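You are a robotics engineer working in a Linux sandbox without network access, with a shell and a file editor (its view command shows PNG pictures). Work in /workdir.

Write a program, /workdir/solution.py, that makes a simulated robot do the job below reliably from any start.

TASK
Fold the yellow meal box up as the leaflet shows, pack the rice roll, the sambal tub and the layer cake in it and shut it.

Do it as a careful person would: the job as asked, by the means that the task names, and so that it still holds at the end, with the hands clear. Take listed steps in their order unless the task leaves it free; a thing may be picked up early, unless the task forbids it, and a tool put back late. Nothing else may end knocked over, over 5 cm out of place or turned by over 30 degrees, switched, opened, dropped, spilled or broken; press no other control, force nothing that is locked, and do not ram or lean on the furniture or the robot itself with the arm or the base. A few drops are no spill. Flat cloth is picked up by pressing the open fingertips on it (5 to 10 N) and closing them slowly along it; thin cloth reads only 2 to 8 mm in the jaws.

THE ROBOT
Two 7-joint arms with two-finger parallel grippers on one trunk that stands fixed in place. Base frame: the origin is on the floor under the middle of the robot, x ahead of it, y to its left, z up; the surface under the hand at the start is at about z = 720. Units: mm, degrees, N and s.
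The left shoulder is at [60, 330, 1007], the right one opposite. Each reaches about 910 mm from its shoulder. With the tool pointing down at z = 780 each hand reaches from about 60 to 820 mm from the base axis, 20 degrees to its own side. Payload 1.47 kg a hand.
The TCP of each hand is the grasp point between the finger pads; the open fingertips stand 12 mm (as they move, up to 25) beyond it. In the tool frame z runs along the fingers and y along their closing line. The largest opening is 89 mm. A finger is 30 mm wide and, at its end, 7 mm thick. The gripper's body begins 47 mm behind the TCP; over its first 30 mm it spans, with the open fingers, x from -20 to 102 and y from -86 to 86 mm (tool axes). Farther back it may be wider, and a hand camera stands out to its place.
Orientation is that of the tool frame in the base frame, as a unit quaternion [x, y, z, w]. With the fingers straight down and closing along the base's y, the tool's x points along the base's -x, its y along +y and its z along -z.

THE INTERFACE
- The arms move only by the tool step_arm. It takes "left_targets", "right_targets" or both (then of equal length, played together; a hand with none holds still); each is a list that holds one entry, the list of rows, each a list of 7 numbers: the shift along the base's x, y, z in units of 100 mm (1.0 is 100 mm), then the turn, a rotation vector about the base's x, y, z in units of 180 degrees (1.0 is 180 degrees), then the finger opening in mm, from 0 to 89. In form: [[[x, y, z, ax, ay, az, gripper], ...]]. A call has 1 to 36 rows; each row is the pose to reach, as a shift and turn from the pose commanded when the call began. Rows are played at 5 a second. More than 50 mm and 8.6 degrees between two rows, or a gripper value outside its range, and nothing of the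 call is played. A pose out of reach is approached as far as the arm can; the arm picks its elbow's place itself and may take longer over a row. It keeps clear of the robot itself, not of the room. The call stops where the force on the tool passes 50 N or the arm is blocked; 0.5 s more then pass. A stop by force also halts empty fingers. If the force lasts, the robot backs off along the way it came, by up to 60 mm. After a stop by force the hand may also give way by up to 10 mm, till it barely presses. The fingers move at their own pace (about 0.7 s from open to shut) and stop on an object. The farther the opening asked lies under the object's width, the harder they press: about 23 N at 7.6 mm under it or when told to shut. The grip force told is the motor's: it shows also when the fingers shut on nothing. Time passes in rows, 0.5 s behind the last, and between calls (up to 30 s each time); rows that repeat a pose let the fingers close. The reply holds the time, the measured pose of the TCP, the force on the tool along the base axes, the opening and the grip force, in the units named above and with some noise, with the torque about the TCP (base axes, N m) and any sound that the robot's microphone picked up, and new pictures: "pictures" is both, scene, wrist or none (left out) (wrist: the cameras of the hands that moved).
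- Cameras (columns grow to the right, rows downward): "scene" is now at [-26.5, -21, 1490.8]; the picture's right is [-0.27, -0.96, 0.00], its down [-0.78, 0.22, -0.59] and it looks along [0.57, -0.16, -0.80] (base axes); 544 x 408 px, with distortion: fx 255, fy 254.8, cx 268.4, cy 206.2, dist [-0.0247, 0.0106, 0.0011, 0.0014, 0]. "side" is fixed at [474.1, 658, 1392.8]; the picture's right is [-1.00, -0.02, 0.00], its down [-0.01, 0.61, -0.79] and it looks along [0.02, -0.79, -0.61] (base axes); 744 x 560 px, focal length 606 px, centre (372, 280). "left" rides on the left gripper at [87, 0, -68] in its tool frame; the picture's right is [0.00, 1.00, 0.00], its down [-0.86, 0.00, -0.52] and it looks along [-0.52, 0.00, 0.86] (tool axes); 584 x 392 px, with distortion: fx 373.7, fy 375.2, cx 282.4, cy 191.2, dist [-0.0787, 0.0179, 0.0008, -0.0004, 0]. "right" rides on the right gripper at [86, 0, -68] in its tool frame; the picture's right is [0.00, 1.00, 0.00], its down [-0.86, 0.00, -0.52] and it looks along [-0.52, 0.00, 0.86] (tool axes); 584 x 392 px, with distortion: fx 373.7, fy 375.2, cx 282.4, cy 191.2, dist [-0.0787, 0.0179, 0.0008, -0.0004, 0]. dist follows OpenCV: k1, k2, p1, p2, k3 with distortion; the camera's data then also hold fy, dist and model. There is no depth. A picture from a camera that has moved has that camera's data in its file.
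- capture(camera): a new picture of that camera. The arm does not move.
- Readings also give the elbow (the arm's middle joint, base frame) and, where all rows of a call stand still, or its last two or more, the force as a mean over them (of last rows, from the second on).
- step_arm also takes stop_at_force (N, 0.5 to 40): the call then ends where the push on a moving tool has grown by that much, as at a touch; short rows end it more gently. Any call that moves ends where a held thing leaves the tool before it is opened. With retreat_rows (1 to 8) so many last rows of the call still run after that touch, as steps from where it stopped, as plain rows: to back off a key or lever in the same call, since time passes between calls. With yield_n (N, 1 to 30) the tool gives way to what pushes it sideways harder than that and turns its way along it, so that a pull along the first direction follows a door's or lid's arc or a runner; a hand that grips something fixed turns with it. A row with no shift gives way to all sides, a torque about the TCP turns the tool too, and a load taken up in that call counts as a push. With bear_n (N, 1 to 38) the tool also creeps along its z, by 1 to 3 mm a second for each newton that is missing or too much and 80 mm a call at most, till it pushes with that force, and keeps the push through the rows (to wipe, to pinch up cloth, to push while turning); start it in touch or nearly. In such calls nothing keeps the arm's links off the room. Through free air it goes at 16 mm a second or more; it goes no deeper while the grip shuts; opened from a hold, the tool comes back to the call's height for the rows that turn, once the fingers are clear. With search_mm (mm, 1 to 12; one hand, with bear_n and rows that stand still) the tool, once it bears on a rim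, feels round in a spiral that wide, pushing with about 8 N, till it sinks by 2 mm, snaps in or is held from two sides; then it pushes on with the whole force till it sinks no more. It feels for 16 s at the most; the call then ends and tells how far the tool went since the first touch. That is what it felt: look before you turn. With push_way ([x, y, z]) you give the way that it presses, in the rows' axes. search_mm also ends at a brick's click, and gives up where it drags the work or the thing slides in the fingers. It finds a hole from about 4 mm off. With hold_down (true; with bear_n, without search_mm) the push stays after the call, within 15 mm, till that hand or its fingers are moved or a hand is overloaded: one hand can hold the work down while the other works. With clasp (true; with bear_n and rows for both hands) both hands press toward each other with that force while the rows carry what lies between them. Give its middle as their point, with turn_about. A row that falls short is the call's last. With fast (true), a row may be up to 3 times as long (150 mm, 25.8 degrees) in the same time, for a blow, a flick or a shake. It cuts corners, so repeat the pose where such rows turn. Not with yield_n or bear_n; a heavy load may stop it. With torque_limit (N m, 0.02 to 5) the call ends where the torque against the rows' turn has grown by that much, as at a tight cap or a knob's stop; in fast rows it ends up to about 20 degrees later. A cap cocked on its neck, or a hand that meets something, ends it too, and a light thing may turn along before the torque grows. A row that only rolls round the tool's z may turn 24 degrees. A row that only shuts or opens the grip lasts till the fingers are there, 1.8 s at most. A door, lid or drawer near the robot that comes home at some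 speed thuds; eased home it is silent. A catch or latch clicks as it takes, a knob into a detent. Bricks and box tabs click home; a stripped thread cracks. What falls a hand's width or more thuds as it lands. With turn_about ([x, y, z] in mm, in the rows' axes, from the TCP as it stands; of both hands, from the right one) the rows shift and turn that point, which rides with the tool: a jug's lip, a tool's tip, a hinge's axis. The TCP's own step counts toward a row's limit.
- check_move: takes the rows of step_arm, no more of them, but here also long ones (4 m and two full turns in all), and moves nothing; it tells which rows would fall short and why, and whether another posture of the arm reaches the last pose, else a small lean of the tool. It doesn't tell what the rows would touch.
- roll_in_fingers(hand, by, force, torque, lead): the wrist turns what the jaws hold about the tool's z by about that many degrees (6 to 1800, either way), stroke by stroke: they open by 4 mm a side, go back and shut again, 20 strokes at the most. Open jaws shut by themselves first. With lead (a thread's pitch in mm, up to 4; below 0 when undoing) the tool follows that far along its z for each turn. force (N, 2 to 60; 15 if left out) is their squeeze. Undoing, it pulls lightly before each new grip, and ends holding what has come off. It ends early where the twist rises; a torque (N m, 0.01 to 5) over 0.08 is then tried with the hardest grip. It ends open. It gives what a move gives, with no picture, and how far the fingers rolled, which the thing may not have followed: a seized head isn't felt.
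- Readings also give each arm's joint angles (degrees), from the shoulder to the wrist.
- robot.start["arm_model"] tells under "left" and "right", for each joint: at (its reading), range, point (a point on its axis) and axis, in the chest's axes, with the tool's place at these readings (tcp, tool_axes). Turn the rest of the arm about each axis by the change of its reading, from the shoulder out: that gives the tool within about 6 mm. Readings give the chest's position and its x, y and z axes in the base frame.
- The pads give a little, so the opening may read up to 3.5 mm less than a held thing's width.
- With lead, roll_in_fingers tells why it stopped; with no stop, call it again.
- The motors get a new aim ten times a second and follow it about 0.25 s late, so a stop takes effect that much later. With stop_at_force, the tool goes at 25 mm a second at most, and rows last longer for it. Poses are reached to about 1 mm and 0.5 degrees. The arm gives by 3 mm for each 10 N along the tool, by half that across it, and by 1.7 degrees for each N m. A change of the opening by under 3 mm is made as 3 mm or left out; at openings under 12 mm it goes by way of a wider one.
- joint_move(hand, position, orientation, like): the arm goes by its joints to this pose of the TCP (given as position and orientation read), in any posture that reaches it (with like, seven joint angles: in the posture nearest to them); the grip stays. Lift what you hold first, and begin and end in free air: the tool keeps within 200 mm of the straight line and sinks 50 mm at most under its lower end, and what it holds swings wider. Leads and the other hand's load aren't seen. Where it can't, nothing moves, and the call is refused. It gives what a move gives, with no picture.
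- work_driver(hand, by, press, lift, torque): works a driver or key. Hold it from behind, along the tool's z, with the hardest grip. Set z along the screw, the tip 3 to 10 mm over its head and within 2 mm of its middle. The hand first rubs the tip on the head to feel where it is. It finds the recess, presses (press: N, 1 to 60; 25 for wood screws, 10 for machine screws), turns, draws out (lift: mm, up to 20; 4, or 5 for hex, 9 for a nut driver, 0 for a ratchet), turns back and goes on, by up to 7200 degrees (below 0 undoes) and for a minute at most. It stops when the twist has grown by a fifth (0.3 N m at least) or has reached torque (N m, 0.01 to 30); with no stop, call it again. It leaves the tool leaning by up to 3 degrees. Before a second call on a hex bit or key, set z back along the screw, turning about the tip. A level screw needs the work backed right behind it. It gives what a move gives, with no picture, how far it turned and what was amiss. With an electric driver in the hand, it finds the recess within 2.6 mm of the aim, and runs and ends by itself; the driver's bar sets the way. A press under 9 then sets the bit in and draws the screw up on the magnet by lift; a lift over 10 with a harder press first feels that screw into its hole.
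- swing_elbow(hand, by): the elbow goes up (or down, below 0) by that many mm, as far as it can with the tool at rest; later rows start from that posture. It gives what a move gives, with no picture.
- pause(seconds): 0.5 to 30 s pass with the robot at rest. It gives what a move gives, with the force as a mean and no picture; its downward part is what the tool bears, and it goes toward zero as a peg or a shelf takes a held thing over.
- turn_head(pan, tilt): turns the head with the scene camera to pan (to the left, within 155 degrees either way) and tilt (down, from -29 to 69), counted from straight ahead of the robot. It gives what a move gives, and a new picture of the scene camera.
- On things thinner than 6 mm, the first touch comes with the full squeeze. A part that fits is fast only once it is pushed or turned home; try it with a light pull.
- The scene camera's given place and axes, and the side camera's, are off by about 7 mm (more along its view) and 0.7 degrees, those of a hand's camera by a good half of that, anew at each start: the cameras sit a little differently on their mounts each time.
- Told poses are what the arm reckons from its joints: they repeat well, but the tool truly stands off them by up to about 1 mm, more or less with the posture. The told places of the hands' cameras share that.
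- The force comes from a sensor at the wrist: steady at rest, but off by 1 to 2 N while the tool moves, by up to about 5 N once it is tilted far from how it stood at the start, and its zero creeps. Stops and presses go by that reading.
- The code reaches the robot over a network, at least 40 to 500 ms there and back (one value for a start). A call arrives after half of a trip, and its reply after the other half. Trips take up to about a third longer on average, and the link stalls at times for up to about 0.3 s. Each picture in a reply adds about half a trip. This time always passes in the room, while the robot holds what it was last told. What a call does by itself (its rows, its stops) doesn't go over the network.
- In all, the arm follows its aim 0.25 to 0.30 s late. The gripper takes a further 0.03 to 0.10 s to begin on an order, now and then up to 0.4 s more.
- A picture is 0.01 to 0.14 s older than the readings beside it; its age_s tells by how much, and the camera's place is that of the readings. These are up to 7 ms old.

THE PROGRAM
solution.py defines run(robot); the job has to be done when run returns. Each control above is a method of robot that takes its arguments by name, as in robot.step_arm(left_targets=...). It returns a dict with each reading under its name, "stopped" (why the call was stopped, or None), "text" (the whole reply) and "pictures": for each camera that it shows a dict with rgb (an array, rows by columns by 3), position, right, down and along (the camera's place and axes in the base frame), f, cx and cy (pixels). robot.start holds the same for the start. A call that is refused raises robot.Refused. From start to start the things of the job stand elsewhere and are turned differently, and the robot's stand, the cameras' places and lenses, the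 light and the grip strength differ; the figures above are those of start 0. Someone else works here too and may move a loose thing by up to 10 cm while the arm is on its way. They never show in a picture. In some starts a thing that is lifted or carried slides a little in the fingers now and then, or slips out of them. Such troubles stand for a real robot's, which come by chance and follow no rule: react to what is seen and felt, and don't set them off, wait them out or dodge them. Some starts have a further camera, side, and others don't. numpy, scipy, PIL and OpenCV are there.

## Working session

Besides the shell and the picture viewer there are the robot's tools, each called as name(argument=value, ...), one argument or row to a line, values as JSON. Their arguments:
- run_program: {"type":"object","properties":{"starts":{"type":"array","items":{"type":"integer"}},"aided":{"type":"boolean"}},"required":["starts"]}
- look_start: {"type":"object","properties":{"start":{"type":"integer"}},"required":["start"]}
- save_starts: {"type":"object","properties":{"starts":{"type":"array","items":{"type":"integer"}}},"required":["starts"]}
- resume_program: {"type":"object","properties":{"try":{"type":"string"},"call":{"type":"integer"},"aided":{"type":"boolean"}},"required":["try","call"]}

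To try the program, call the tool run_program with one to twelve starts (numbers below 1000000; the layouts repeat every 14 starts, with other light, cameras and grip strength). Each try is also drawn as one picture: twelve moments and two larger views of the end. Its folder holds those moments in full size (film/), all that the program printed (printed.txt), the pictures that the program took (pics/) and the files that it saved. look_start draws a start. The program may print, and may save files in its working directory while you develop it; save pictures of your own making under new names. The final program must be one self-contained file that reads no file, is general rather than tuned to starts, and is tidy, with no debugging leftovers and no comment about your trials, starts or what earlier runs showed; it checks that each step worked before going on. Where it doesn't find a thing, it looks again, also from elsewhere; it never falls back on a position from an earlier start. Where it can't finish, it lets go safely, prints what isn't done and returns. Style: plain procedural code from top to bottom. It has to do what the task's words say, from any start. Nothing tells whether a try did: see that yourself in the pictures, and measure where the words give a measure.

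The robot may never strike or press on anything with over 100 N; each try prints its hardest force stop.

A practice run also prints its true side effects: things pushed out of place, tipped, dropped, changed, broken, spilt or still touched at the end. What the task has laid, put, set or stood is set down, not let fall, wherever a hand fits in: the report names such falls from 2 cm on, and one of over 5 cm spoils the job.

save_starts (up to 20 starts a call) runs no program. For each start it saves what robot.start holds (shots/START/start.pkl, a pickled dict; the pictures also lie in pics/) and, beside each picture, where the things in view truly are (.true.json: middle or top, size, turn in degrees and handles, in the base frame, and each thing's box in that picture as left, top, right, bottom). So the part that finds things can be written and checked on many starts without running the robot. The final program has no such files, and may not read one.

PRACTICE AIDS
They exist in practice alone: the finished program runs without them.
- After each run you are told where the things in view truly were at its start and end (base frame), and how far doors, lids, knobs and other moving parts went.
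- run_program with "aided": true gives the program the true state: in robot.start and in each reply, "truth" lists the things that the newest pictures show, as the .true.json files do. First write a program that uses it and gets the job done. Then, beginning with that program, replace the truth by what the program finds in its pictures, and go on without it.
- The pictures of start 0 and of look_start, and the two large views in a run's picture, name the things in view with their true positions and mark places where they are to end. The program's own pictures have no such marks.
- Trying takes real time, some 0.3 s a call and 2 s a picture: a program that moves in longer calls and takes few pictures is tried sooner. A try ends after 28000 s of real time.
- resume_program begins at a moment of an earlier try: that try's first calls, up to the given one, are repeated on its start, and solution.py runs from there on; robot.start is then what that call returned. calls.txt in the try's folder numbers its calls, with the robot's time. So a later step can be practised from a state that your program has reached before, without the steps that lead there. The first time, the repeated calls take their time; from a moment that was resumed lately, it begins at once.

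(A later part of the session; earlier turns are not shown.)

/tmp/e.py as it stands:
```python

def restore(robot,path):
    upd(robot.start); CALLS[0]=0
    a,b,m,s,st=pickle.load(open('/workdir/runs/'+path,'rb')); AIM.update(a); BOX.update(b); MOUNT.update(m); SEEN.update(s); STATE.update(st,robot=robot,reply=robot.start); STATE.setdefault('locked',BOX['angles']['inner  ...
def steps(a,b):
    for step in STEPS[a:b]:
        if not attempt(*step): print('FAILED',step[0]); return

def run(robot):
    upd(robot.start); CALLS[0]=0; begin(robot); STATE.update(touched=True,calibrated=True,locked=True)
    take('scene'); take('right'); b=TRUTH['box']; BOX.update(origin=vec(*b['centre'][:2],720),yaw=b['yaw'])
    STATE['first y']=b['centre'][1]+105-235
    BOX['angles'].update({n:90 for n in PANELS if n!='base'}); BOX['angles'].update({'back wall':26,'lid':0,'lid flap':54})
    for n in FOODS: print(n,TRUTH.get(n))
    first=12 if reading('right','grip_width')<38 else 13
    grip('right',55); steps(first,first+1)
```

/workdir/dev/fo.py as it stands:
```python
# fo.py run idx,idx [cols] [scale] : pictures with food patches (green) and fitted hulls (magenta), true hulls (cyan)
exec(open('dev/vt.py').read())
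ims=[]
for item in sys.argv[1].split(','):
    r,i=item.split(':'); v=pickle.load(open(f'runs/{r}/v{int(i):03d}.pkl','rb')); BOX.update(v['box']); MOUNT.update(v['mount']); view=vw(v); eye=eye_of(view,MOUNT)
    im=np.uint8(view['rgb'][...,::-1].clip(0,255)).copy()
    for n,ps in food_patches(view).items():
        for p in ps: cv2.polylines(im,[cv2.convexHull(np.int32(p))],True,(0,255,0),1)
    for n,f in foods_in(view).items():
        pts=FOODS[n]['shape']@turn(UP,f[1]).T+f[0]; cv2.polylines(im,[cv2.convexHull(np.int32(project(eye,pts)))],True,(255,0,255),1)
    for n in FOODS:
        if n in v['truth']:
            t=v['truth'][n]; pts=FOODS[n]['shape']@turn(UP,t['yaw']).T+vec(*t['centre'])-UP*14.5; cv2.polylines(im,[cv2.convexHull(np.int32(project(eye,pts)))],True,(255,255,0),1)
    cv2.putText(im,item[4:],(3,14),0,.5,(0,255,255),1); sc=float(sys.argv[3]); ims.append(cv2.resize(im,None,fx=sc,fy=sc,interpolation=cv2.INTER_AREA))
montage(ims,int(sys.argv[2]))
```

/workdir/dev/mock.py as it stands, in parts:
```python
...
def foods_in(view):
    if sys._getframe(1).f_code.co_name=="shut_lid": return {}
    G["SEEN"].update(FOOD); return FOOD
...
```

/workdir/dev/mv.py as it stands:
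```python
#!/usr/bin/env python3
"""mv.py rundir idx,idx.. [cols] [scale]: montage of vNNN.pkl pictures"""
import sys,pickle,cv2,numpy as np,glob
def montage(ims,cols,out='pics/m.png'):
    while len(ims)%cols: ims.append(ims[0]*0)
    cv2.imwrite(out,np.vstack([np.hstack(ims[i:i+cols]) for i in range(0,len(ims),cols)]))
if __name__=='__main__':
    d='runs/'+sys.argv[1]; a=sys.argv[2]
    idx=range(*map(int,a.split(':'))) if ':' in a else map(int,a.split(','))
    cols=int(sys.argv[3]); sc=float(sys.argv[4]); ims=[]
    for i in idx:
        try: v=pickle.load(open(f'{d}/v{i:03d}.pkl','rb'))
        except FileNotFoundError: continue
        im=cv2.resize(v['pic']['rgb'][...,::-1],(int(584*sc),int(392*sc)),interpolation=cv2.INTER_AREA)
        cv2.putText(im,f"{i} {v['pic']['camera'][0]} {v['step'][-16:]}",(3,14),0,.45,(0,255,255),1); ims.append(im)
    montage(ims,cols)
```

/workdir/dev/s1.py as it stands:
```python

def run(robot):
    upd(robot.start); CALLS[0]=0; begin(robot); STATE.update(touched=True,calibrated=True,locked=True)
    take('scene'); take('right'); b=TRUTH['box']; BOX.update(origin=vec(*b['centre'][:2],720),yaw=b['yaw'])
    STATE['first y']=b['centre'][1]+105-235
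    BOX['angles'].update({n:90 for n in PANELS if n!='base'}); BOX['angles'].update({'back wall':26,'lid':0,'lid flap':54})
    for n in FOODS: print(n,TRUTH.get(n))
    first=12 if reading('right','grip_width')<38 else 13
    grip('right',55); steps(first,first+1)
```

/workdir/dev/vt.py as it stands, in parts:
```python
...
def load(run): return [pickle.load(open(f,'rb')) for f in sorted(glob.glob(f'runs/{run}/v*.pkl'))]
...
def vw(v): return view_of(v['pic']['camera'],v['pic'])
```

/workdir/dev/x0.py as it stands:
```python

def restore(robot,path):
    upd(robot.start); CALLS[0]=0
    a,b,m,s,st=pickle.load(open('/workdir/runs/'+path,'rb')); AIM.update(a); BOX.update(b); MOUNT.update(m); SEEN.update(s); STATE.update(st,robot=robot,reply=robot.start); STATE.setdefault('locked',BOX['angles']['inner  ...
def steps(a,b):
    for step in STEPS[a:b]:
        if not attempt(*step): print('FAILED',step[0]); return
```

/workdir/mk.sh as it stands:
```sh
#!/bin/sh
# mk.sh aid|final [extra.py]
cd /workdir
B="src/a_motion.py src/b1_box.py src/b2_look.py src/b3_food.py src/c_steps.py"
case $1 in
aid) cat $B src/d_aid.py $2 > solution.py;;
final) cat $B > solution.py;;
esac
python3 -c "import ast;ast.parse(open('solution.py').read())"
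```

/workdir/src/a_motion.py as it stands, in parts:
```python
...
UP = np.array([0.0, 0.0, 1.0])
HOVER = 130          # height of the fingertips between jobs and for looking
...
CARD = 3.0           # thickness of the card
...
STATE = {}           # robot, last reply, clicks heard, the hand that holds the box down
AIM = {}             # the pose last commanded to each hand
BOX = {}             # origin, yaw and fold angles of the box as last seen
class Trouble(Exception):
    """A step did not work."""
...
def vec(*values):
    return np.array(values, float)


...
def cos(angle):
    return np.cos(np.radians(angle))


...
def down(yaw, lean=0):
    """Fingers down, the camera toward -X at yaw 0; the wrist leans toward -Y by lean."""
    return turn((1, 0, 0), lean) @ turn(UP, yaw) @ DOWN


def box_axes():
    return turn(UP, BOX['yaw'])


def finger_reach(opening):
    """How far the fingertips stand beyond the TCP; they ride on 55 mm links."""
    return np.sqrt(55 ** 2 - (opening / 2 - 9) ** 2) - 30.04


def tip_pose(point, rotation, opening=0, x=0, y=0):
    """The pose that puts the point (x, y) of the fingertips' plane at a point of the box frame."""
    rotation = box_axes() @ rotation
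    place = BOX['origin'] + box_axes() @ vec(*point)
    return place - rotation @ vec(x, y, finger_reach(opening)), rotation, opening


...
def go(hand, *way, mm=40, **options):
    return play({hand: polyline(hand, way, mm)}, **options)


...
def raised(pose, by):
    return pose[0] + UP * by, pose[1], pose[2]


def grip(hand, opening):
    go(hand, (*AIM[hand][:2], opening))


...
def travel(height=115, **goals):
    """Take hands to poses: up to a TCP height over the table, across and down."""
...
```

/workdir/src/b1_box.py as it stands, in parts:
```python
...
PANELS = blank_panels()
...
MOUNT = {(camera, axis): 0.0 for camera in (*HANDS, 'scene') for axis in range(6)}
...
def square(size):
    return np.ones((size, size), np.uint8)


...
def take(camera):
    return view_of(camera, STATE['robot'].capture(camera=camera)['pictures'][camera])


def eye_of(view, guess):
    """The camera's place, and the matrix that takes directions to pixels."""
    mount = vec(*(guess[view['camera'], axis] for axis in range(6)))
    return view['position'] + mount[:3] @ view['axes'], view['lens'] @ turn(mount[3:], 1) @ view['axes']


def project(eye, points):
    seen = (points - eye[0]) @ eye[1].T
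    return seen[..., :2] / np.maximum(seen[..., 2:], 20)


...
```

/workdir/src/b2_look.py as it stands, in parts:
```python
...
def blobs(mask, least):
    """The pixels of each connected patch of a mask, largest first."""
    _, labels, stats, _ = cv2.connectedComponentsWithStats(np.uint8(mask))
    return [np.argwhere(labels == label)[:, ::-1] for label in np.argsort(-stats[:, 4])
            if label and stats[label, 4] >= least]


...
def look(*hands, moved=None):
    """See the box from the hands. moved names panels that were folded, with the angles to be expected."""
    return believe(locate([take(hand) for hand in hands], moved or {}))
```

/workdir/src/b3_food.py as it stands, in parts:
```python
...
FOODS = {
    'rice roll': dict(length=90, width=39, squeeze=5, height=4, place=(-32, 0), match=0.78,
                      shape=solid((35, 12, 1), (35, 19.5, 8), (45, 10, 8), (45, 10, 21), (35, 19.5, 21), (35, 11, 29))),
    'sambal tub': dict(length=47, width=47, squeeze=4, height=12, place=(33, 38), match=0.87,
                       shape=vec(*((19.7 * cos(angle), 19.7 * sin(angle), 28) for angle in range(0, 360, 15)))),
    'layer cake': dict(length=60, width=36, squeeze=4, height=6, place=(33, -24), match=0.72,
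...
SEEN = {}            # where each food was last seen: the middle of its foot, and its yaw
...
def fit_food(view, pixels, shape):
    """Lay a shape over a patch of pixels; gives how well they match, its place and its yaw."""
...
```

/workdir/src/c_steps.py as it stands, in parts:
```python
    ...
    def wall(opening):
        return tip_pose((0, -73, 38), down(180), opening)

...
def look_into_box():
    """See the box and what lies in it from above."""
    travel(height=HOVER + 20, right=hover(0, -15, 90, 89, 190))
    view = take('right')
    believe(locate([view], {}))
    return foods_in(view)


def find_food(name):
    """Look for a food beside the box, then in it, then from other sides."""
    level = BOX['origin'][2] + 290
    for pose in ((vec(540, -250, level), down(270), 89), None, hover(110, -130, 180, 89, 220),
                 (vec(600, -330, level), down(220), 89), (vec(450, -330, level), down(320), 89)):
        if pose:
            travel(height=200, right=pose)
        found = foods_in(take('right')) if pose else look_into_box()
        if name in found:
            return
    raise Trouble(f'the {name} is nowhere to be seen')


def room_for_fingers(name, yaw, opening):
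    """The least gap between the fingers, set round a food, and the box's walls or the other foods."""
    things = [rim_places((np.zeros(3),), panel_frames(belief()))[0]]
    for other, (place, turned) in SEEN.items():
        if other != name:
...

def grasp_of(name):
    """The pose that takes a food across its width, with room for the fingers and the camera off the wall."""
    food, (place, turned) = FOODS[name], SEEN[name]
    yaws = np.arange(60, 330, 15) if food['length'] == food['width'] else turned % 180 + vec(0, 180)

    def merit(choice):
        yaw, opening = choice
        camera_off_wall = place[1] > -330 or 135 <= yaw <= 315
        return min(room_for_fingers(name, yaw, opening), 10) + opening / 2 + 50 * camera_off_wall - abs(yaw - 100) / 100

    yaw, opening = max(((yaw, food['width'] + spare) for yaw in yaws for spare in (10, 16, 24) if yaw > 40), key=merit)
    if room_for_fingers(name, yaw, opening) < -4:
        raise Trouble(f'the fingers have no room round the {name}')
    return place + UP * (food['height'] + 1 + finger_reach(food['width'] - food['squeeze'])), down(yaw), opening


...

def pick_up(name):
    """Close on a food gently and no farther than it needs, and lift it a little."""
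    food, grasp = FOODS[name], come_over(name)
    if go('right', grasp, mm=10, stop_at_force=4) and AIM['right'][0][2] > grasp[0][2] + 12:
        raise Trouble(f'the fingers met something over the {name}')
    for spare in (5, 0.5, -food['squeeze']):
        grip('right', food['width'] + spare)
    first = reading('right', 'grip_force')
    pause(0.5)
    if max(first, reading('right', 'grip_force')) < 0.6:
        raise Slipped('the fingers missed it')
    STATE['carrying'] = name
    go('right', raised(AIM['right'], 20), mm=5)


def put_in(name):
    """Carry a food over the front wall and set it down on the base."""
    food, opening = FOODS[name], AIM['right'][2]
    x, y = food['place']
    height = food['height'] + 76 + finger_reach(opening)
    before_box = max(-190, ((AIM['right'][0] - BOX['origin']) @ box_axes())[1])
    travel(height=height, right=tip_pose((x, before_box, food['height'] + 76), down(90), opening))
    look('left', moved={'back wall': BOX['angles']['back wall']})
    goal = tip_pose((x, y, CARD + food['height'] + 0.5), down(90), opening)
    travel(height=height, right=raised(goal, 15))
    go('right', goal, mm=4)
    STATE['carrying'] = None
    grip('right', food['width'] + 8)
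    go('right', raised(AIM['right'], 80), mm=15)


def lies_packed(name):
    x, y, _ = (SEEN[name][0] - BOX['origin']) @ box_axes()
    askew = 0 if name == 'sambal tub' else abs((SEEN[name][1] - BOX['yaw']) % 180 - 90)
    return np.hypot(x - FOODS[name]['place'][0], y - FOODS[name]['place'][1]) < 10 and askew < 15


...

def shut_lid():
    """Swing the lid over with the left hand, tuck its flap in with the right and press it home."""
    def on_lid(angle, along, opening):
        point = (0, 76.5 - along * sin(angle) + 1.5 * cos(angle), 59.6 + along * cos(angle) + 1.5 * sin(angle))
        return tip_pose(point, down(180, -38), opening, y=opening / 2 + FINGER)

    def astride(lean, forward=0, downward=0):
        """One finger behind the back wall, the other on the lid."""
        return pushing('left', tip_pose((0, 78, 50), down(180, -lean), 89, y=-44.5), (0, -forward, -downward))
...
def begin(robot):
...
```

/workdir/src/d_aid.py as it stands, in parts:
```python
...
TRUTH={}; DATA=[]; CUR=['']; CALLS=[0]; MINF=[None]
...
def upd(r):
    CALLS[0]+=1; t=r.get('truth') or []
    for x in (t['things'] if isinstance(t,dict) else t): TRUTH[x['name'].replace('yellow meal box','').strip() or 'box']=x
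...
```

```bash
cd /workdir; cat > dev/gl.py <<'E'
exec(open('dev/vt.py').read())
import os
good=[];bad=[]
for r in sorted(os.listdir('runs')):
    if not ('058'<=r[:3]<='078') or r[:3] in sys.argv[1:]: continue
    for f in sorted(glob.glob(f'runs/{r}/v*.pkl')):
        v=pickle.load(open(f,'rb'))
        if not v['step'].startswith(('pack','shut')) or v['pic']['camera']!='right' or 'sambal tub' not in v['truth']: continue
        BOX.update(v['box']); MOUNT.update(v['mount']); view=vw(v); T=v['truth']['sambal tub']; c=vec(*T['centre'])
        px=project(eye_of(view,MOUNT),c+UP*14); inview=(px>45).all() and (px<vec(584,392)-45).all()
        blue=view['rgb'][...,2]; top=np.percentile(blue,99.8); best=(0,0)
        for s in (.6,.75,.9):
            for p in blobs(cv2.morphologyEx(np.uint8(blue>s*top),cv2.MORPH_OPEN,square(3)),200)[:6]:
                p=p.mean(0)*0+cv2.convexHull(np.int32(p))[:,0].astype(float); m=(p.min(0)+p.max(0))/2; p=m+(p-m)*.84
                q,pl,_=fit_food(view,p,FOODS['sambal tub']['shape']); e=np.linalg.norm(pl[:2]-c[:2])
                if e<8: best=max(best,(q,e))
                elif q>.8: bad.append((round(q,2),f[5:],s,round(e)))
        if inview and v['step']=='pack the sambal tub':
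            red='sambal tub' in foods_in(view); good.append((f[5:],red,round(best[0],2),round(best[1],1)))
print('red misses:',[g for g in good if not g[1]])
print('n',len(good),'q pct',np.percentile([g[2] for g in good],[5,25,50,75]),'err',np.percentile([g[3] for g in good if g[2]>.9],[50,90,100]))
print('false',sorted(bad)[::-1][:15])
E
time python3 dev/gl.py
```

```text
red misses: [('058_start19/v053.pkl', False, 0.39, np.float64(5.1)), ('059_start23/v079.pkl', False, 0.45, np.float64(7.9)), ('059_start23/v081.pkl', False, 0.51, np.float64(5.6)), ('060_start33/v053.pkl', False, 0, 0), ('060_start33/v055.pkl', False, 0.47, np.float64(7.4)), ('060_start40/v061.pkl', False, 0.66, np.float64(7.8)), ('078_start13/v004.pkl', False, 0.98, np.float64(1.0)), ('078_start13/v005.pkl', False, 0.98, np.float64(1.3)), ('078_start13/v006.pkl', False, 0.99, np.float64(1.9)), ('078_start13/v009.pkl', False, 0.99, np.float64(0.8)), ('078_start13/v010.pkl', False, 0.98, np.float64(0.7)), ('078_start13/v013.pkl', False, 0.98, np.float64(1.0)), ('078_start13/v014.pkl', False, 0.98, np.float64(1.1)), ('078_start13/v015.pkl', False, 0.98, np.float64(2.3)), ('078_start13/v017.pkl', False, 0.95, np.float64(2.5)), ('078_start13/v018.pkl', False, 0.99, np.float64(1.7)), ('078_start13/v019.pkl', False, 0.98, np.float64(0.9)), ('078_start13/v022.pkl', False, 0.98, np.float64(1.2)), ('078_start13/v023.pkl', False, 0.98, np.float64(1.3)), ('078_start13/v024.pkl', False, 0.98, np.float64(2.6)), ('078_start13/v026.pkl', False, 0.96, np.float64(2.6)), ('078_start13/v027.pkl', False, 0.99, np.float64(1.4)), ('078_start13/v028.pkl', False, 0.98, np.float64(1.1))]
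n 110 q pct [0.     0.     0.75   0.9675] err [1.25 2.7  3.7 ]
false [(0.85, '078_start13/v018.pkl', 0.75, 141), (0.85, '078_start13/v009.pkl', 0.75, 128), (0.84, '078_start13/v027.pkl', 0.75, 141), (0.84, '078_start13/v015.pkl', 0.75, 139), (0.84, '078_start13/v014.pkl', 0.75, 139), (0.83, '078_start13/v028.pkl', 0.75, 142), (0.82, '058_start19/v062.pkl', 0.9, 181), (0.82, '058_start19/v062.pkl', 0.75, 180), (0.82, '058_start19/v062.pkl', 0.6, 179), (0.82, '058_start16/v062.pkl', 0.75, 179), (0.82, '058_start16/v062.pkl', 0.6, 178), (0.81, '078_start13/v023.pkl', 0.75, 139), (0.81, '058_start16/v062.pkl', 0.9, 179), (0.8, '078_start13/v024.pkl', 0.75, 140), (0.8, '065_start55/v050.pkl', 0.6, 217)]
real	0m34.740s
user	0m34.861s
sys	0m1.332s
```

```bash
cd /workdir; python3 dev/fo.py 058_start19:53,059_start23:79,059_start23:81,060_start33:53,060_start33:55,060_start40:61 3 0.8
```

```text
(no output)
```

View /workdir/pics/m.png

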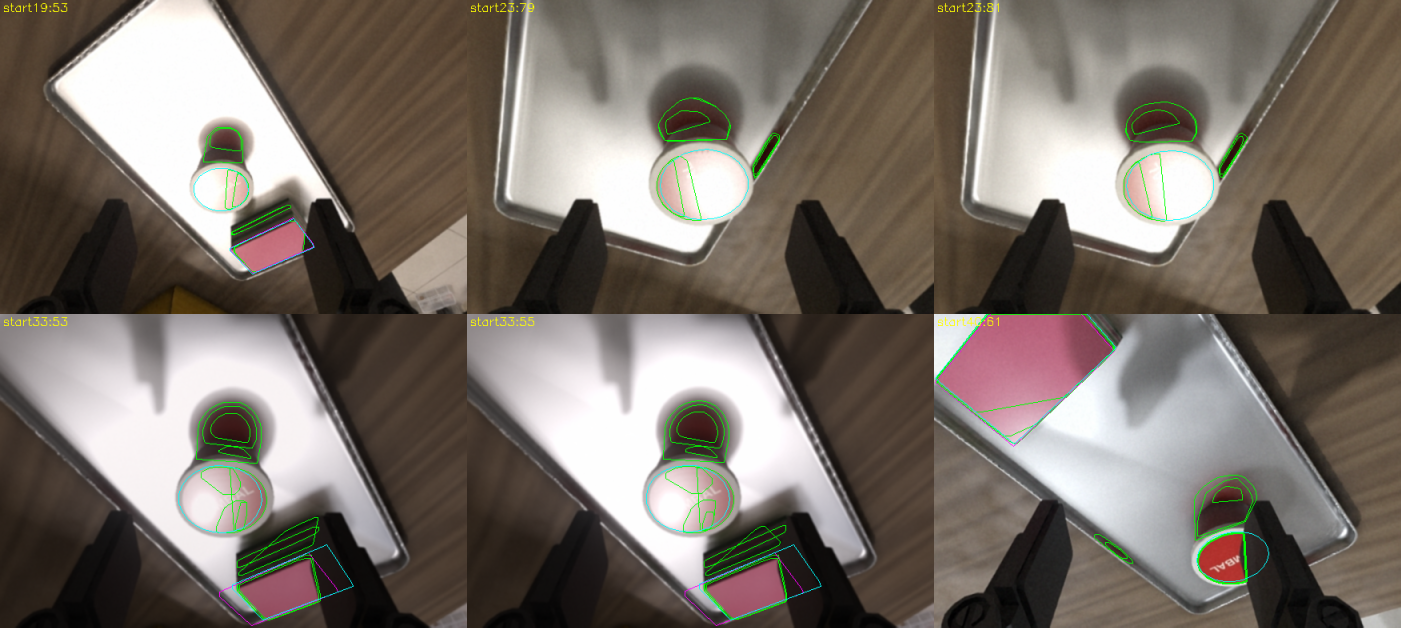

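```bash
cd /workdir; python3 - <<'E'
s=open('src/c_steps.py').read()
a=s.index("def grasp_of(name):"); b=s.index("def pick_up(name):")
s=s[:a]+'''def grasp_of(name, blind):
    """The pose that takes a food across its width, with room for the fingers and the camera off the wall.

    blind lists the tool's rotations in which the food did not show; others are preferred.
    """
    food, (place, turned) = FOODS[name], SEEN[name]
    yaws = np.arange(60, 330, 15) if food['length'] == food['width'] else turned % 180 + vec(0, 180)

    def merit(choice):
        yaw, opening = choice
        camera_off_wall = place[1] > -330 or 135 <= yaw <= 315
        glare = sum(down(yaw)[:, 0] @ rotation[:, 0] > cos(50) for rotation in blind)
        room = min(room_for_fingers(name, yaw, opening), 10)
        return room + min(room, 0) * 3 + opening / 2 + 50 * camera_off_wall - 8 * glare - abs(yaw - 100) / 100

    choices = [(yaw, food['width'] + spare) for yaw in yaws for spare in (10, 16, 24) if yaw > 40]
    yaw, opening = max(choices, key=merit)
    if room_for_fingers(name, yaw, opening) < -4:
        raise Trouble(f'the fingers have no room round the {name}')
    return place + UP * (food['height'] + 1 + finger_reach(food['width'] - food['squeeze'])), down(yaw), opening


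def come_over(name):
    """Come down to just over a food, seeing on the way that it is still there; gives the pose that takes it."""
    blind, hidden = [], False
    for _ in range(8):
        grasp, before = grasp_of(name, blind), SEEN[name][0]
        back = grasp[1][:, 0] * (0, -35, 45)[len(blind) % 3]
        travel(height=HOVER + 20, right=(grasp[0] + UP * 95 + back, *grasp[1:]))
        if name not in foods_in(take('right')):
            blind.append(grasp[1])
        elif np.linalg.norm(SEEN[name][0] - before) < 12:
            grasp, before = grasp_of(name, blind), SEEN[name][0]
            travel(right=raised(grasp, 60))
            go('right', raised(grasp, 35))
            # From so low, glare or a wall of the box may hide it, which a second look from above tells.
            shows = name in foods_in(take('right'))
            if np.linalg.norm(SEEN[name][0] - before) < 6 and (shows or hidden):
                return grasp
            hidden = not shows
    raise Trouble(f'the {name} does not show from near by')


'''+s[b:]
a=s.index("def put_in(name):"); b=s.index("def lies_packed(name):")
s=s[:a]+'''def put_in(name):
    """Carry a food low over the table, lift it over the front wall and set it down on the base."""
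    food, opening = FOODS[name], AIM['right'][2]

    def carried(y, foot):
        return tip_pose((food['place'][0], y, foot + food['height']), down(90), opening)

    level = food['height'] + finger_reach(opening)
    if ((AIM['right'][0] - BOX['origin']) @ box_axes())[1] < -170:
        travel(height=level + 42, right=carried(-170, 42))
    look('left', moved={'back wall': BOX['angles']['back wall']})
    goal = carried(food['place'][1], CARD + 0.5)
    travel(height=level + 76, right=raised(goal, 15))
    go('right', goal, mm=4)
    STATE['carrying'] = None
    grip('right', food['width'] + 8)
    go('right', raised(AIM['right'], 80), mm=15)


'''+s[b:]
a=s.index("    find_food(name)\n    for _ in range(5):"); b=s.index("def shut_lid():")
s=s[:a]+'''    find_food(name)
    for _ in range(6):
        if lies_packed(name):
            return
        try:
            pick_up(name)
            put_in(name)
        except Slipped as why:
            print(f'Taking the {name}: {why}')
            STATE['carrying'] = None
            grip('right', FOODS[name]['width'] + 10)
        if name not in look_into_box():
            find_food(name)
    raise Trouble(f'the {name} does not stay in its place')


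'''+s[b:]
open('src/c_steps.py','w').write(s)
E
grep -n "right=tip_pose\|before_box" src/c_steps.py; grep -A12 "put_in" runs/065_start54/trace.txt | cut -c1-130 | head -24
```

```text
342 679s travel<put_in l[1,220,229]F[0,1,0]g88/0 r[-33,-190,79]F[0,0,-1]g35/2 Ls=91 Rs=91 Lfe=90 Rfe=90 Lbe=92 Rbe=92 F=90 T=89 I=
344 682s travel<put_in l[1,221,229]F[0,0,0]g88/0 r[-33,0,21]F[0,0,-1]g35/3 Ls=91 Rs=91 Lfe=90 Rfe=90 Lbe=92 Rbe=92 F=90 T=89 I=90 
345 684s put_in<pack l[1,221,229]F[0,1,0]g88/0 r[-33,0,6]F[0,0,-1]g35/3 Ls=91 Rs=91 Lfe=90 Rfe=90 Lbe=92 Rbe=92 F=90 T=89 I=90 B=3
346 685s grip<put_in l[1,221,229]F[0,1,0]g88/0 r[-32,0,7]F[0,0,0]g47/0 Ls=91 Rs=91 Lfe=90 Rfe=90 Lbe=92 Rbe=92 F=90 T=89 I=90 B=30
347 686s put_in<pack l[1,221,229]F[0,1,0]g88/0 r[-32,0,87]F[0,0,0]g47/0 Ls=91 Rs=91 Lfe=90 Rfe=90 Lbe=92 Rbe=92 F=90 T=89 I=90 B=3
348 688s travel<look_into_box l[1,221,229]F[0,1,-1]g88/0 r[0,-15,188]F[0,0,0]g89/0 Ls=91 Rs=91 Lfe=90 Rfe=90 Lbe=92 Rbe=92 F=90 T=
== pack the sambal tub
350 690s lift_hands<pack l[0,220,229]F[0,0,0]g88/0 r[-1,-16,202]F[0,0,0]g88/0 Ls=91 Rs=91 Lfe=90 Rfe=90 Lbe=92 Rbe=92 F=90 T=89 I=
351 691s travel<pack l[1,220,229]F[0,0,0]g88/0 r[-1,-16,202]F[0,0,0]g88/0 Ls=91 Rs=91 Lfe=90 Rfe=90 Lbe=92 Rbe=92 F=90 T=89 I=90 B
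352 697s travel<find_food l[1,220,229]F[0,0,0]g88/0 r[79,-176,277]F[0,0,0]g89/0 Ls=91 Rs=91 Lfe=90 Rfe=90 Lbe=92 Rbe=92 F=90 T=89 
354 701s travel<come_over l[1,220,229]F[0,0,-1]g88/0 r[165,-486,115]F[0,0,0]g71/0 Ls=91 Rs=91 Lfe=90 Rfe=90 Lbe=92 Rbe=92 F=90 T=8
356 702s travel<come_over l[1,220,229]F[0,0,0]g88/0 r[164,-485,80]F[0,0,0]g71/0 Ls=91 Rs=91 Lfe=90 Rfe=90 Lbe=92 Rbe=92 F=90 T=89 
357 704s come_over<pick_up l[1,220,229]F[0,0,0]g88/0 r[164,-485,54]F[0,0,0]g70/0 Ls=91 Rs=91 Lfe=90 Rfe=90 Lbe=92 Rbe=92 F=90 T=89
359 706s pick_up<pack l[1,220,229]F[0,0,0]g88/0 r[164,-485,20]F[0,0,0]g71/0 Ls=91 Rs=91 Lfe=90 Rfe=90 Lbe=92 Rbe=92 F=90 T=89 I=90
360 707s grip<pick_up l[1,220,229]F[0,0,0]g88/0 r[164,-485,16]F[0,0,0]g52/0 Ls=91 Rs=91 Lfe=90 Rfe=90 Lbe=92 Rbe=92 F=90 T=89 I=90
361 708s grip<pick_up l[1,220,229]F[0,0,-1]g88/0 r[164,-485,15]F[0,0,0]g48/0 Ls=91 Rs=91 Lfe=90 Rfe=90 Lbe=92 Rbe=92 F=90 T=89 I=9
362 709s grip<pick_up l[1,220,229]F[0,0,-1]g88/0 r[164,-485,15]F[0,0,0]g46/7 Ls=91 Rs=91 Lfe=90 Rfe=90 Lbe=92 Rbe=92 F=90 T=89 I=9
--
365 715s travel<put_in l[1,220,229]F[0,0,0]g88/0 r[32,-190,87]F[0,0,0]g46/8 Ls=91 Rs=91 Lfe=90 Rfe=90 Lbe=92 Rbe=92 F=90 T=89 I=90
367 718s travel<put_in l[2,221,229]F[-1,0,0]g88/0 r[33,38,29]F[0,0,0]g46/7 Ls=91 Rs=91 Lfe=90 Rfe=90 Lbe=92 Rbe=92 F=90 T=89 I=90 
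368 719s put_in<pack l[2,221,229]F[0,1,0]g88/0 r[33,37,14]F[0,0,0]g46/7 Ls=91 Rs=91 Lfe=90 Rfe=90 Lbe=92 Rbe=92 F=90 T=89 I=90 B=3
369 720s grip<put_in l[2,221,229]F[-1,0,0]g88/0 r[33,37,16]F[0,0,0]g55/0 Ls=91 Rs=91 Lfe=90 Rfe=90 Lbe=92 Rbe=92 F=90 T=89 I=90 B=
370 722s put_in<pack l[2,221,229]F[-1,0,0]g88/0 r[33,38,96]F[0,0,0]g55/0 Ls=91 Rs=91 Lfe=90 Rfe=90 Lbe=92 Rbe=92 F=90 T=89 I=90 B=
371 724s travel<look_into_box l[2,221,229]F[0,0,0]g88/0 r[0,-16,188]F[0,0,0]g89/0 Ls=91 Rs=91 Lfe=90 Rfe=90 Lbe=92 Rbe=92 F=90 T=8
```

```bash
cd /workdir; sed -i 's/\[1\] < -170:/[1] < -225:/; s/carried(-170, 42)/carried(-225, 42)/' src/c_steps.py; ./mk.sh final; python3 dev/mock.py; cat dev/x0.py dev/s1.py > /tmp/e.py; ./mk.sh aid /tmp/e.py
```

```text
The box is folded, packed and shut.
calls 322 time 908.8999999999991
```

resume_program(
  try="051_start13",
  call=333,
  aided=true,
)

```text
start 13: the program ran to its end; ended at 698 s after 18 calls; force stops 0; side effects: none; picture: runs/079_start13/film.png
truly, at the start (base frame, mm): yellow meal box middle [466.0, -213.0, 721.0], turned 12.0 degrees; rice roll middle [574.0, -623.0, 738.0], turned -95.0 degrees; yellow meal box inside top [466.0, -211.0, 723.0], turned 12.0 degrees; sambal tub middle [499.0, -616.0, 738.0], turned -95.0 degrees; layer cake middle [424.0, -610.0, 738.0], turned -95.0 degrees; yellow meal box back wall middle [445.0, -109.0, 721.0], turned to -0.0 degrees (shut 90.0, open 0.0); yellow meal box lid middle [425.0, -11.0, 721.0], turned to -0.0 degrees (shut 90.0, open 0.0); yellow meal box right back ear middle [564.0, -88.0, 721.0], turned to 0.0 degrees (shut 90.0, open 0.0); yellow meal box right lid wing middle [531.0, 14.0, 721.0], turned to 0.0 degrees (shut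 90.0, open 0.0); yellow meal box left back ear middle [328.0, -136.0, 721.0], turned to 0.0 degrees (shut 90.0, open 0.0); yellow meal box left lid wing middle [317.0, -29.0, 721.0], turned to 0.0 degrees (shut 90.0, open 0.0); yellow meal box right side middle [584.0, -189.0, 721.0], turned to -0.0 degrees (shut 90.0, open 0.0); yellow meal box lid flap middle [406.0, 83.0, 721.0], turned to -0.0 degrees (shut 90.0, open 0.0); yellow meal box left side middle [348.0, -237.0, 721.0], turned to -0.0 degrees (shut 90.0, open 0.0); yellow meal box left front ear middle [369.0, -337.0, 721.0], turned to -0.0 degrees (shut 90.0, open 0.0); yellow meal box front wall middle [487.0, -316.0, 721.0], turned to -0.0 degrees (shut 90.0, open 0.0)
truly, at the end (base frame, mm): yellow meal box middle [516.0, -91.0, 721.0], turned -14.0 degrees; rice roll middle [485.0, -83.0, 737.0], turned 76.0 degrees; yellow meal box inside top [517.0, -90.0, 723.0], turned -14.0 degrees; sambal tub middle [555.0, -64.0, 737.0], turned 166.0 degrees; layer cake middle [424.0, -610.0, 738.0], turned -95.0 degrees; yellow meal box lid flap middle [582.0, 165.0, 828.0], turned to 54.9 degrees (shut 90.0, open 0.0); yellow meal box wall top middle [498.0, -162.0, 779.0], turned to 90.5 degrees (shut 90.0, open 0.0); yellow meal box inner wall middle [499.0, -159.0, 751.0], turned to 88.8 degrees (shut 90.0, open 0.0); yellow meal box front wall middle [498.0, -166.0, 751.0], turned to 89.5 degrees (shut 90.0, open 0.0); yellow meal box right lid wing middle [644.0, 71.0, 797.0], turned to 97.3 degrees (shut 90.0, open 0.0); yellow meal box right side middle [604.0, -114.0, 751.0], turned to 91.3 degrees (shut 90.0, open 0.0); yellow meal box lid middle [564.0, 97.0, 775.0], turned to -0.8 degrees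 (shut 90.0, open 0.0); yellow meal box left lid wing middle [480.0, 113.0, 797.0], turned to 93.7 degrees (shut 90.0, open 0.0); yellow meal box right back ear middle [594.0, -37.0, 750.0], turned to 92.2 degrees (shut 90.0, open 0.0); yellow meal box left side middle [428.0, -69.0, 751.0], turned to 91.2 degrees (shut 90.0, open 0.0); yellow meal box left back ear middle [475.0, -6.0, 750.0], turned to 91.7 degrees (shut 90.0, open 0.0)
truly, parts that move: yellow meal box back wall turns from 90 (shut) to 0 (open) degrees: -0 at the start, -0 to 24.9 on the way, 24.9 at the end; yellow meal box lid turns from 90 (shut) to 0 (open) degrees: -0 at the start, -0.8 to -0 on the way, -0.8 at the end; yellow meal box right back ear turns from 90 (shut) to 0 (open) degrees: 0 at the start, 0 to 92.2 on the way, 92.2 at the end; yellow meal box right lid wing turns from 90 (shut) to 0 (open) degrees: 0 at the start, 0 to 97.3 on the way, 97.3 at the end; yellow meal box left back ear turns from 90 (shut) to 0 (open) degrees: 0 at the start, 0 to 91.7 on the way, 91.7 at the end; yellow meal box left lid wing turns from 90 (shut) to 0 (open) degrees: 0 at the start, 0 to 93.7 on the way, 93.7 at the end; yellow meal box right side turns from 90 (shut) to 0 (open) degrees: -0 at the start, -0 to 91.3 on the way, 91.3 at the end; yellow meal box lid flap turns from 90 (shut) to 0 (open) degrees: -0 at the start, -0 to 54.9 on the way, 54.9 at the end
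rice roll {'name': 'rice roll', 'centre': [485.0, -83.0, 737.0], 'size': [90.0, 39.0, 29.0], 'yaw': 76.0, 'tilt': 1, 'foot_top_z': [723.0, 752.0]}
sambal tub {'name': 'sambal tub', 'centre': [555.0, -64.0, 748.0], 'size': [47.0, 47.0, 28.0], 'yaw': 166.0, 'tilt': 0, 'foot_top_z': [733.0, 762.0]}
layer cake {'name': 'layer cake', 'centre': [424.0, -610.0, 738.0], 'size': [60.0, 36.0, 28.0], 'yaw': -95.0, 'tilt': 0, 'foot_top_z': [724.0, 752.0]}
Trying to pack the sambal tub: the box does not look as it should
```

```bash
cd /workdir; cat runs/079_start13/looks.txt; cut -c1-110 runs/079_start13/trace.txt; grep -h "the rice roll\|sambal tub\|layer cake" runs/065_*/looks.txt | awk '{print $5}' | sort | uniq -c | sort -k2 | awk '{printf "%s ", $2}' | cut -c1-1200
```

```text
v4 the sambal tub LOST 0.3s
v7 the sambal tub sup57/143 sh18 e-1.7,-0.9,-1.2 0.4s
1 662s keep_elbow_up<begin l[84,258,199]F[0,0,0]g0/19 r[37,-63,24]F[0,0,0]g46/6 Ls=91 Rs=91 Lbe=92 Rbe=92 F=90
4 664s grip l[1,360,199]F[0,0,0]g0/19 r[33,37,26]F[0,0,0]g55/0 Ls=91 Rs=91 Lbe=92 Rbe=92 F=90 T=90 I=89 B=25 L
== pack the sambal tub
5 665s lift_hands<pack l[2,360,199]F[0,0,0]g0/19 r[33,37,183]F[0,1,0]g55/0 Ls=91 Rs=91 Lbe=92 Rbe=92 F=90 T=90
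6 668s travel<pack l[0,220,230]F[0,0,0]g89/0 r[33,37,183]F[0,0,0]g55/0 Ls=91 Rs=91 Lbe=92 Rbe=92 F=90 T=90 I=8
7 674s travel<find_food l[0,220,230]F[0,0,0]g89/0 r[61,-149,278]F[0,0,0]g89/0 Ls=91 Rs=91 Lbe=92 Rbe=92 F=90 T
9 680s travel<look_into_box l[0,220,230]F[0,0,0]g89/0 r[0,-15,190]F[0,0,0]g89/0 Ls=91 Rs=91 Lbe=92 Rbe=92 F=90
11 682s lift_hands<let_go l[0,220,230]F[0,0,0]g89/0 r[-1,-15,192]F[0,0,0]g89/0 Ls=91 Rs=91 Lbe=92 Rbe=92 F=90 
== pack the sambal tub
13 683s lift_hands<pack l[-16,218,230]F[0,0,0]g89/0 r[-17,-17,192]F[0,0,0]g89/0 Ls=91 Rs=91 Lbe=92 Rbe=92 F=90
14 685s travel<pack l[0,221,230]F[0,0,0]g89/0 r[-17,-17,192]F[0,0,0]g89/0 Ls=91 Rs=91 Lbe=92 Rbe=92 F=90 T=90 
15 691s travel<find_food l[0,221,230]F[0,0,0]g89/0 r[45,-150,278]F[0,0,0]g89/0 Ls=91 Rs=91 Lbe=92 Rbe=92 F=90 
17 697s travel<look_into_box l[0,221,230]F[0,0,0]g89/0 r[-1,-15,191]F[0,0,0]g89/0 Ls=91 Rs=91 Lbe=92 Rbe=92 F=
sup73/138 sup76/137 sup77/138 sup79/139 sup80/141 sup81/140 sup81/141 sup82/325 sup82/330 sup83/137 sup83/143 sup83/325 sup83/331 sup84/138 sup84/142 sup84/143 sup84/325 sup86/138 sup87/135 sup87/287 sup88/135 sup88/136 sup89/136 sup89/285 sup89/313 sup90/138 sup90/277 sup90/290 sup91/136 sup91/137 sup91/275 sup91/277 sup91/278 sup91/285 sup92/267 sup92/269 sup92/274 sup92/279 sup93/266 sup93/271 sup93/313 sup94/270 sup94/273 
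```

```bash
cd /workdir; wc -l runs/078_start13/calls.txt runs/079_start13/calls.txt; sed -n 328,362p runs/078_start13/calls.txt | cut -c1-150; echo; sed -n 328,338p runs/079_start13/calls.txt | cut -c1-150; echo; sed -n 328,338p runs/051_start13/calls.txt | cut -c1-150
```

```text
  403 runs/078_start13/calls.txt
  351 runs/079_start13/calls.txt
  754 total
328 651.3 s step_arm
329 652.4 s step_arm
330 653.8 s step_arm
331 654.9 s pause
332 656.5 s step_arm
333 659.9 s step_arm
334 661.1 s swing_elbow
335 661.2 s capture
336 661.6 s capture
337 662.8 s step_arm
338 664.1 s step_arm
339 666.7 s step_arm
340 672.2 s step_arm
341 672.4 s capture
342 677.9 s step_arm
343 678.1 s capture
344 679.6 s step_arm
345 679.8 s capture
346 681.4 s step_arm
347 681.6 s capture
348 683.3 s step_arm
349 683.5 s capture
350 685.0 s step_arm
351 686.0 s swing_elbow
352 686.9 s step_arm
353 687.1 s capture
354 689.0 s step_arm
355 689.2 s capture
356 690.7 s step_arm
357 690.9 s capture
358 692.2 s step_arm
359 693.3 s step_arm
360 693.5 s capture
361 694.8 s step_arm
362 696.1 s step_arm

328 651.3 s step_arm
329 652.4 s step_arm
330 653.8 s step_arm
331 654.9 s pause
332 656.5 s step_arm
333 660.6 s step_arm
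334 661.9 s swing_elbow
335 662.1 s capture
336 662.4 s capture
337 663.6 s step_arm
338 665.1 s step_arm

328 651.3 s step_arm
329 652.4 s step_arm
330 653.8 s step_arm
331 654.9 s pause
332 656.5 s step_arm
333 659.9 s step_arm
```

```bash
cd /workdir; cat > dev/s2.py <<'E'

def run(robot):
    upd(robot.start); CALLS[0]=0; begin(robot); STATE.update(touched=True,calibrated=True,locked=True)
    take('scene'); take('right'); b=TRUTH['box']; BOX.update(origin=vec(*b['centre'][:2],720),yaw=b['yaw'])
    MOUNT.update(pickle.load(open(sorted(__import__('glob').glob('/workdir/runs/055_start13/state*.pkl'))[-1],'rb'))[2])
    STATE['first y']=b['centre'][1]+105-235
    BOX['angles'].update({n:91 for n in PANELS if n!='base'}); BOX['angles'].update({'back wall':25,'lid':0,'lid flap':54})
    t=TRUTH['sambal tub']; p,R,g=AIM['right']; AIM['right']=(p,R,43)
    travel(height=80,right=(vec(465,-317,p[2]-t['foot_top_z'][0]+720.5),R,43)); grip('right',60)
    steps(13,16)
E
cat dev/x0.py dev/s2.py > /tmp/e.py; ./mk.sh aid /tmp/e.py
```

```text
(no output)
```

resume_program(
  try="051_start13",
  call=332,
  aided=true,
)

```text
start 13: the program ran to its end; ended at 825 s after 99 calls; force stops 0; side effects: none; picture: runs/080_start13/film.png
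truly, at the start (base frame, mm): yellow meal box middle [466.0, -213.0, 721.0], turned 12.0 degrees; rice roll middle [574.0, -623.0, 738.0], turned -95.0 degrees; yellow meal box inside top [466.0, -211.0, 723.0], turned 12.0 degrees; sambal tub middle [499.0, -616.0, 738.0], turned -95.0 degrees; layer cake middle [424.0, -610.0, 738.0], turned -95.0 degrees; yellow meal box back wall middle [445.0, -109.0, 721.0], turned to -0.0 degrees (shut 90.0, open 0.0); yellow meal box lid middle [425.0, -11.0, 721.0], turned to -0.0 degrees (shut 90.0, open 0.0); yellow meal box right back ear middle [564.0, -88.0, 721.0], turned to 0.0 degrees (shut 90.0, open 0.0); yellow meal box right lid wing middle [531.0, 14.0, 721.0], turned to 0.0 degrees (shut 90.0, open 0.0); yellow meal box left back ear middle [328.0, -136.0, 721.0], turned to 0.0 degrees (shut 90.0, open 0.0); yellow meal box left lid wing middle [317.0, -29.0, 721.0], turned to 0.0 degrees (shut 90.0, open 0.0); yellow meal box right side middle [584.0, -189.0, 721.0], turned to -0.0 degrees (shut 90.0, open 0.0); yellow meal box lid flap middle [406.0, 83.0, 721.0], turned to -0.0 degrees (shut 90.0, open 0.0); yellow meal box left side middle [348.0, -237.0, 721.0], turned to -0.0 degrees (shut 90.0, open 0.0); yellow meal box left front ear middle [369.0, -337.0, 721.0], turned to -0.0 degrees (shut 90.0, open 0.0); yellow meal box front wall middle [487.0, -316.0, 721.0], turned to -0.0 degrees (shut 90.0, open 0.0)
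truly, at the end (base frame, mm): yellow meal box middle [515.0, -93.0, 721.0], turned -14.0 degrees; rice roll middle [483.0, -84.0, 737.0], turned 77.0 degrees; yellow meal box inside top [515.0, -91.0, 723.0], turned -14.0 degrees; sambal tub middle [556.0, -65.0, 737.0], turned 174.0 degrees; layer cake middle [540.0, -124.0, 737.0], turned 76.0 degrees; yellow meal box wall top middle [497.0, -164.0, 779.0], turned to 90.5 degrees (shut 90.0, open 0.0); yellow meal box lid middle [516.0, -86.0, 779.0], turned to 92.8 degrees (shut 90.0, open 0.0); yellow meal box lid flap middle [499.0, -156.0, 753.0], turned to 87.1 degrees (shut 90.0, open 0.0); yellow meal box inner wall middle [498.0, -160.0, 751.0], turned to 88.8 degrees (shut 90.0, open 0.0); yellow meal box front wall middle [496.0, -167.0, 751.0], turned to 89.5 degrees (shut 90.0, open 0.0); yellow meal box right front ear middle [557.0, -179.0, 750.0], turned to 89.6 degrees (shut 90.0, open 0.0); yellow meal box left front ear middle [437.0, -149.0, 750.0], turned to 89.6 degrees (shut 90.0, open 0.0); yellow meal box right lid wing middle [597.0, -109.0, 757.0], turned to 97.2 degrees (shut 90.0, open 0.0); yellow meal box left lid wing middle [433.0, -68.0, 756.0], turned to 93.6 degrees (shut 90.0, open 0.0); yellow meal box right side middle [603.0, -115.0, 751.0], turned to 91.2 degrees (shut 90.0, open 0.0); yellow meal box left side middle [427.0, -71.0, 751.0], turned to 91.2 degrees (shut 90.0, open 0.0)
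truly, parts that move: yellow meal box back wall turns from 90 (shut) to 0 (open) degrees: -0 at the start, -0.6 to 90.5 on the way, 88 at the end; yellow meal box lid turns from 90 (shut) to 0 (open) degrees: -0 at the start, -0.8 to 92.8 on the way, 92.8 at the end; yellow meal box right back ear turns from 90 (shut) to 0 (open) degrees: 0 at the start, -68.5 to 157.2 on the way, 91.3 at the end; yellow meal box right lid wing turns from 90 (shut) to 0 (open) degrees: 0 at the start, 0 to 165.3 on the way, 97.2 at the end; yellow meal box left back ear turns from 90 (shut) to 0 (open) degrees: 0 at the start, -53.7 to 155.9 on the way, 91.3 at the end; yellow meal box left lid wing turns from 90 (shut) to 0 (open) degrees: 0 at the start, 0 to 159.7 on the way, 93.6 at the end; yellow meal box right side turns from 90 (shut) to 0 (open) degrees: -0 at the start, -0 to 158 on the way, 91.2 at the end; yellow meal box lid flap turns from 90 (shut) to 0 (open) degrees: -0 at the start, -0 to 113.1 on the way, 87.1 at the end
Taking the layer cake: it slipped out of the fingers
```

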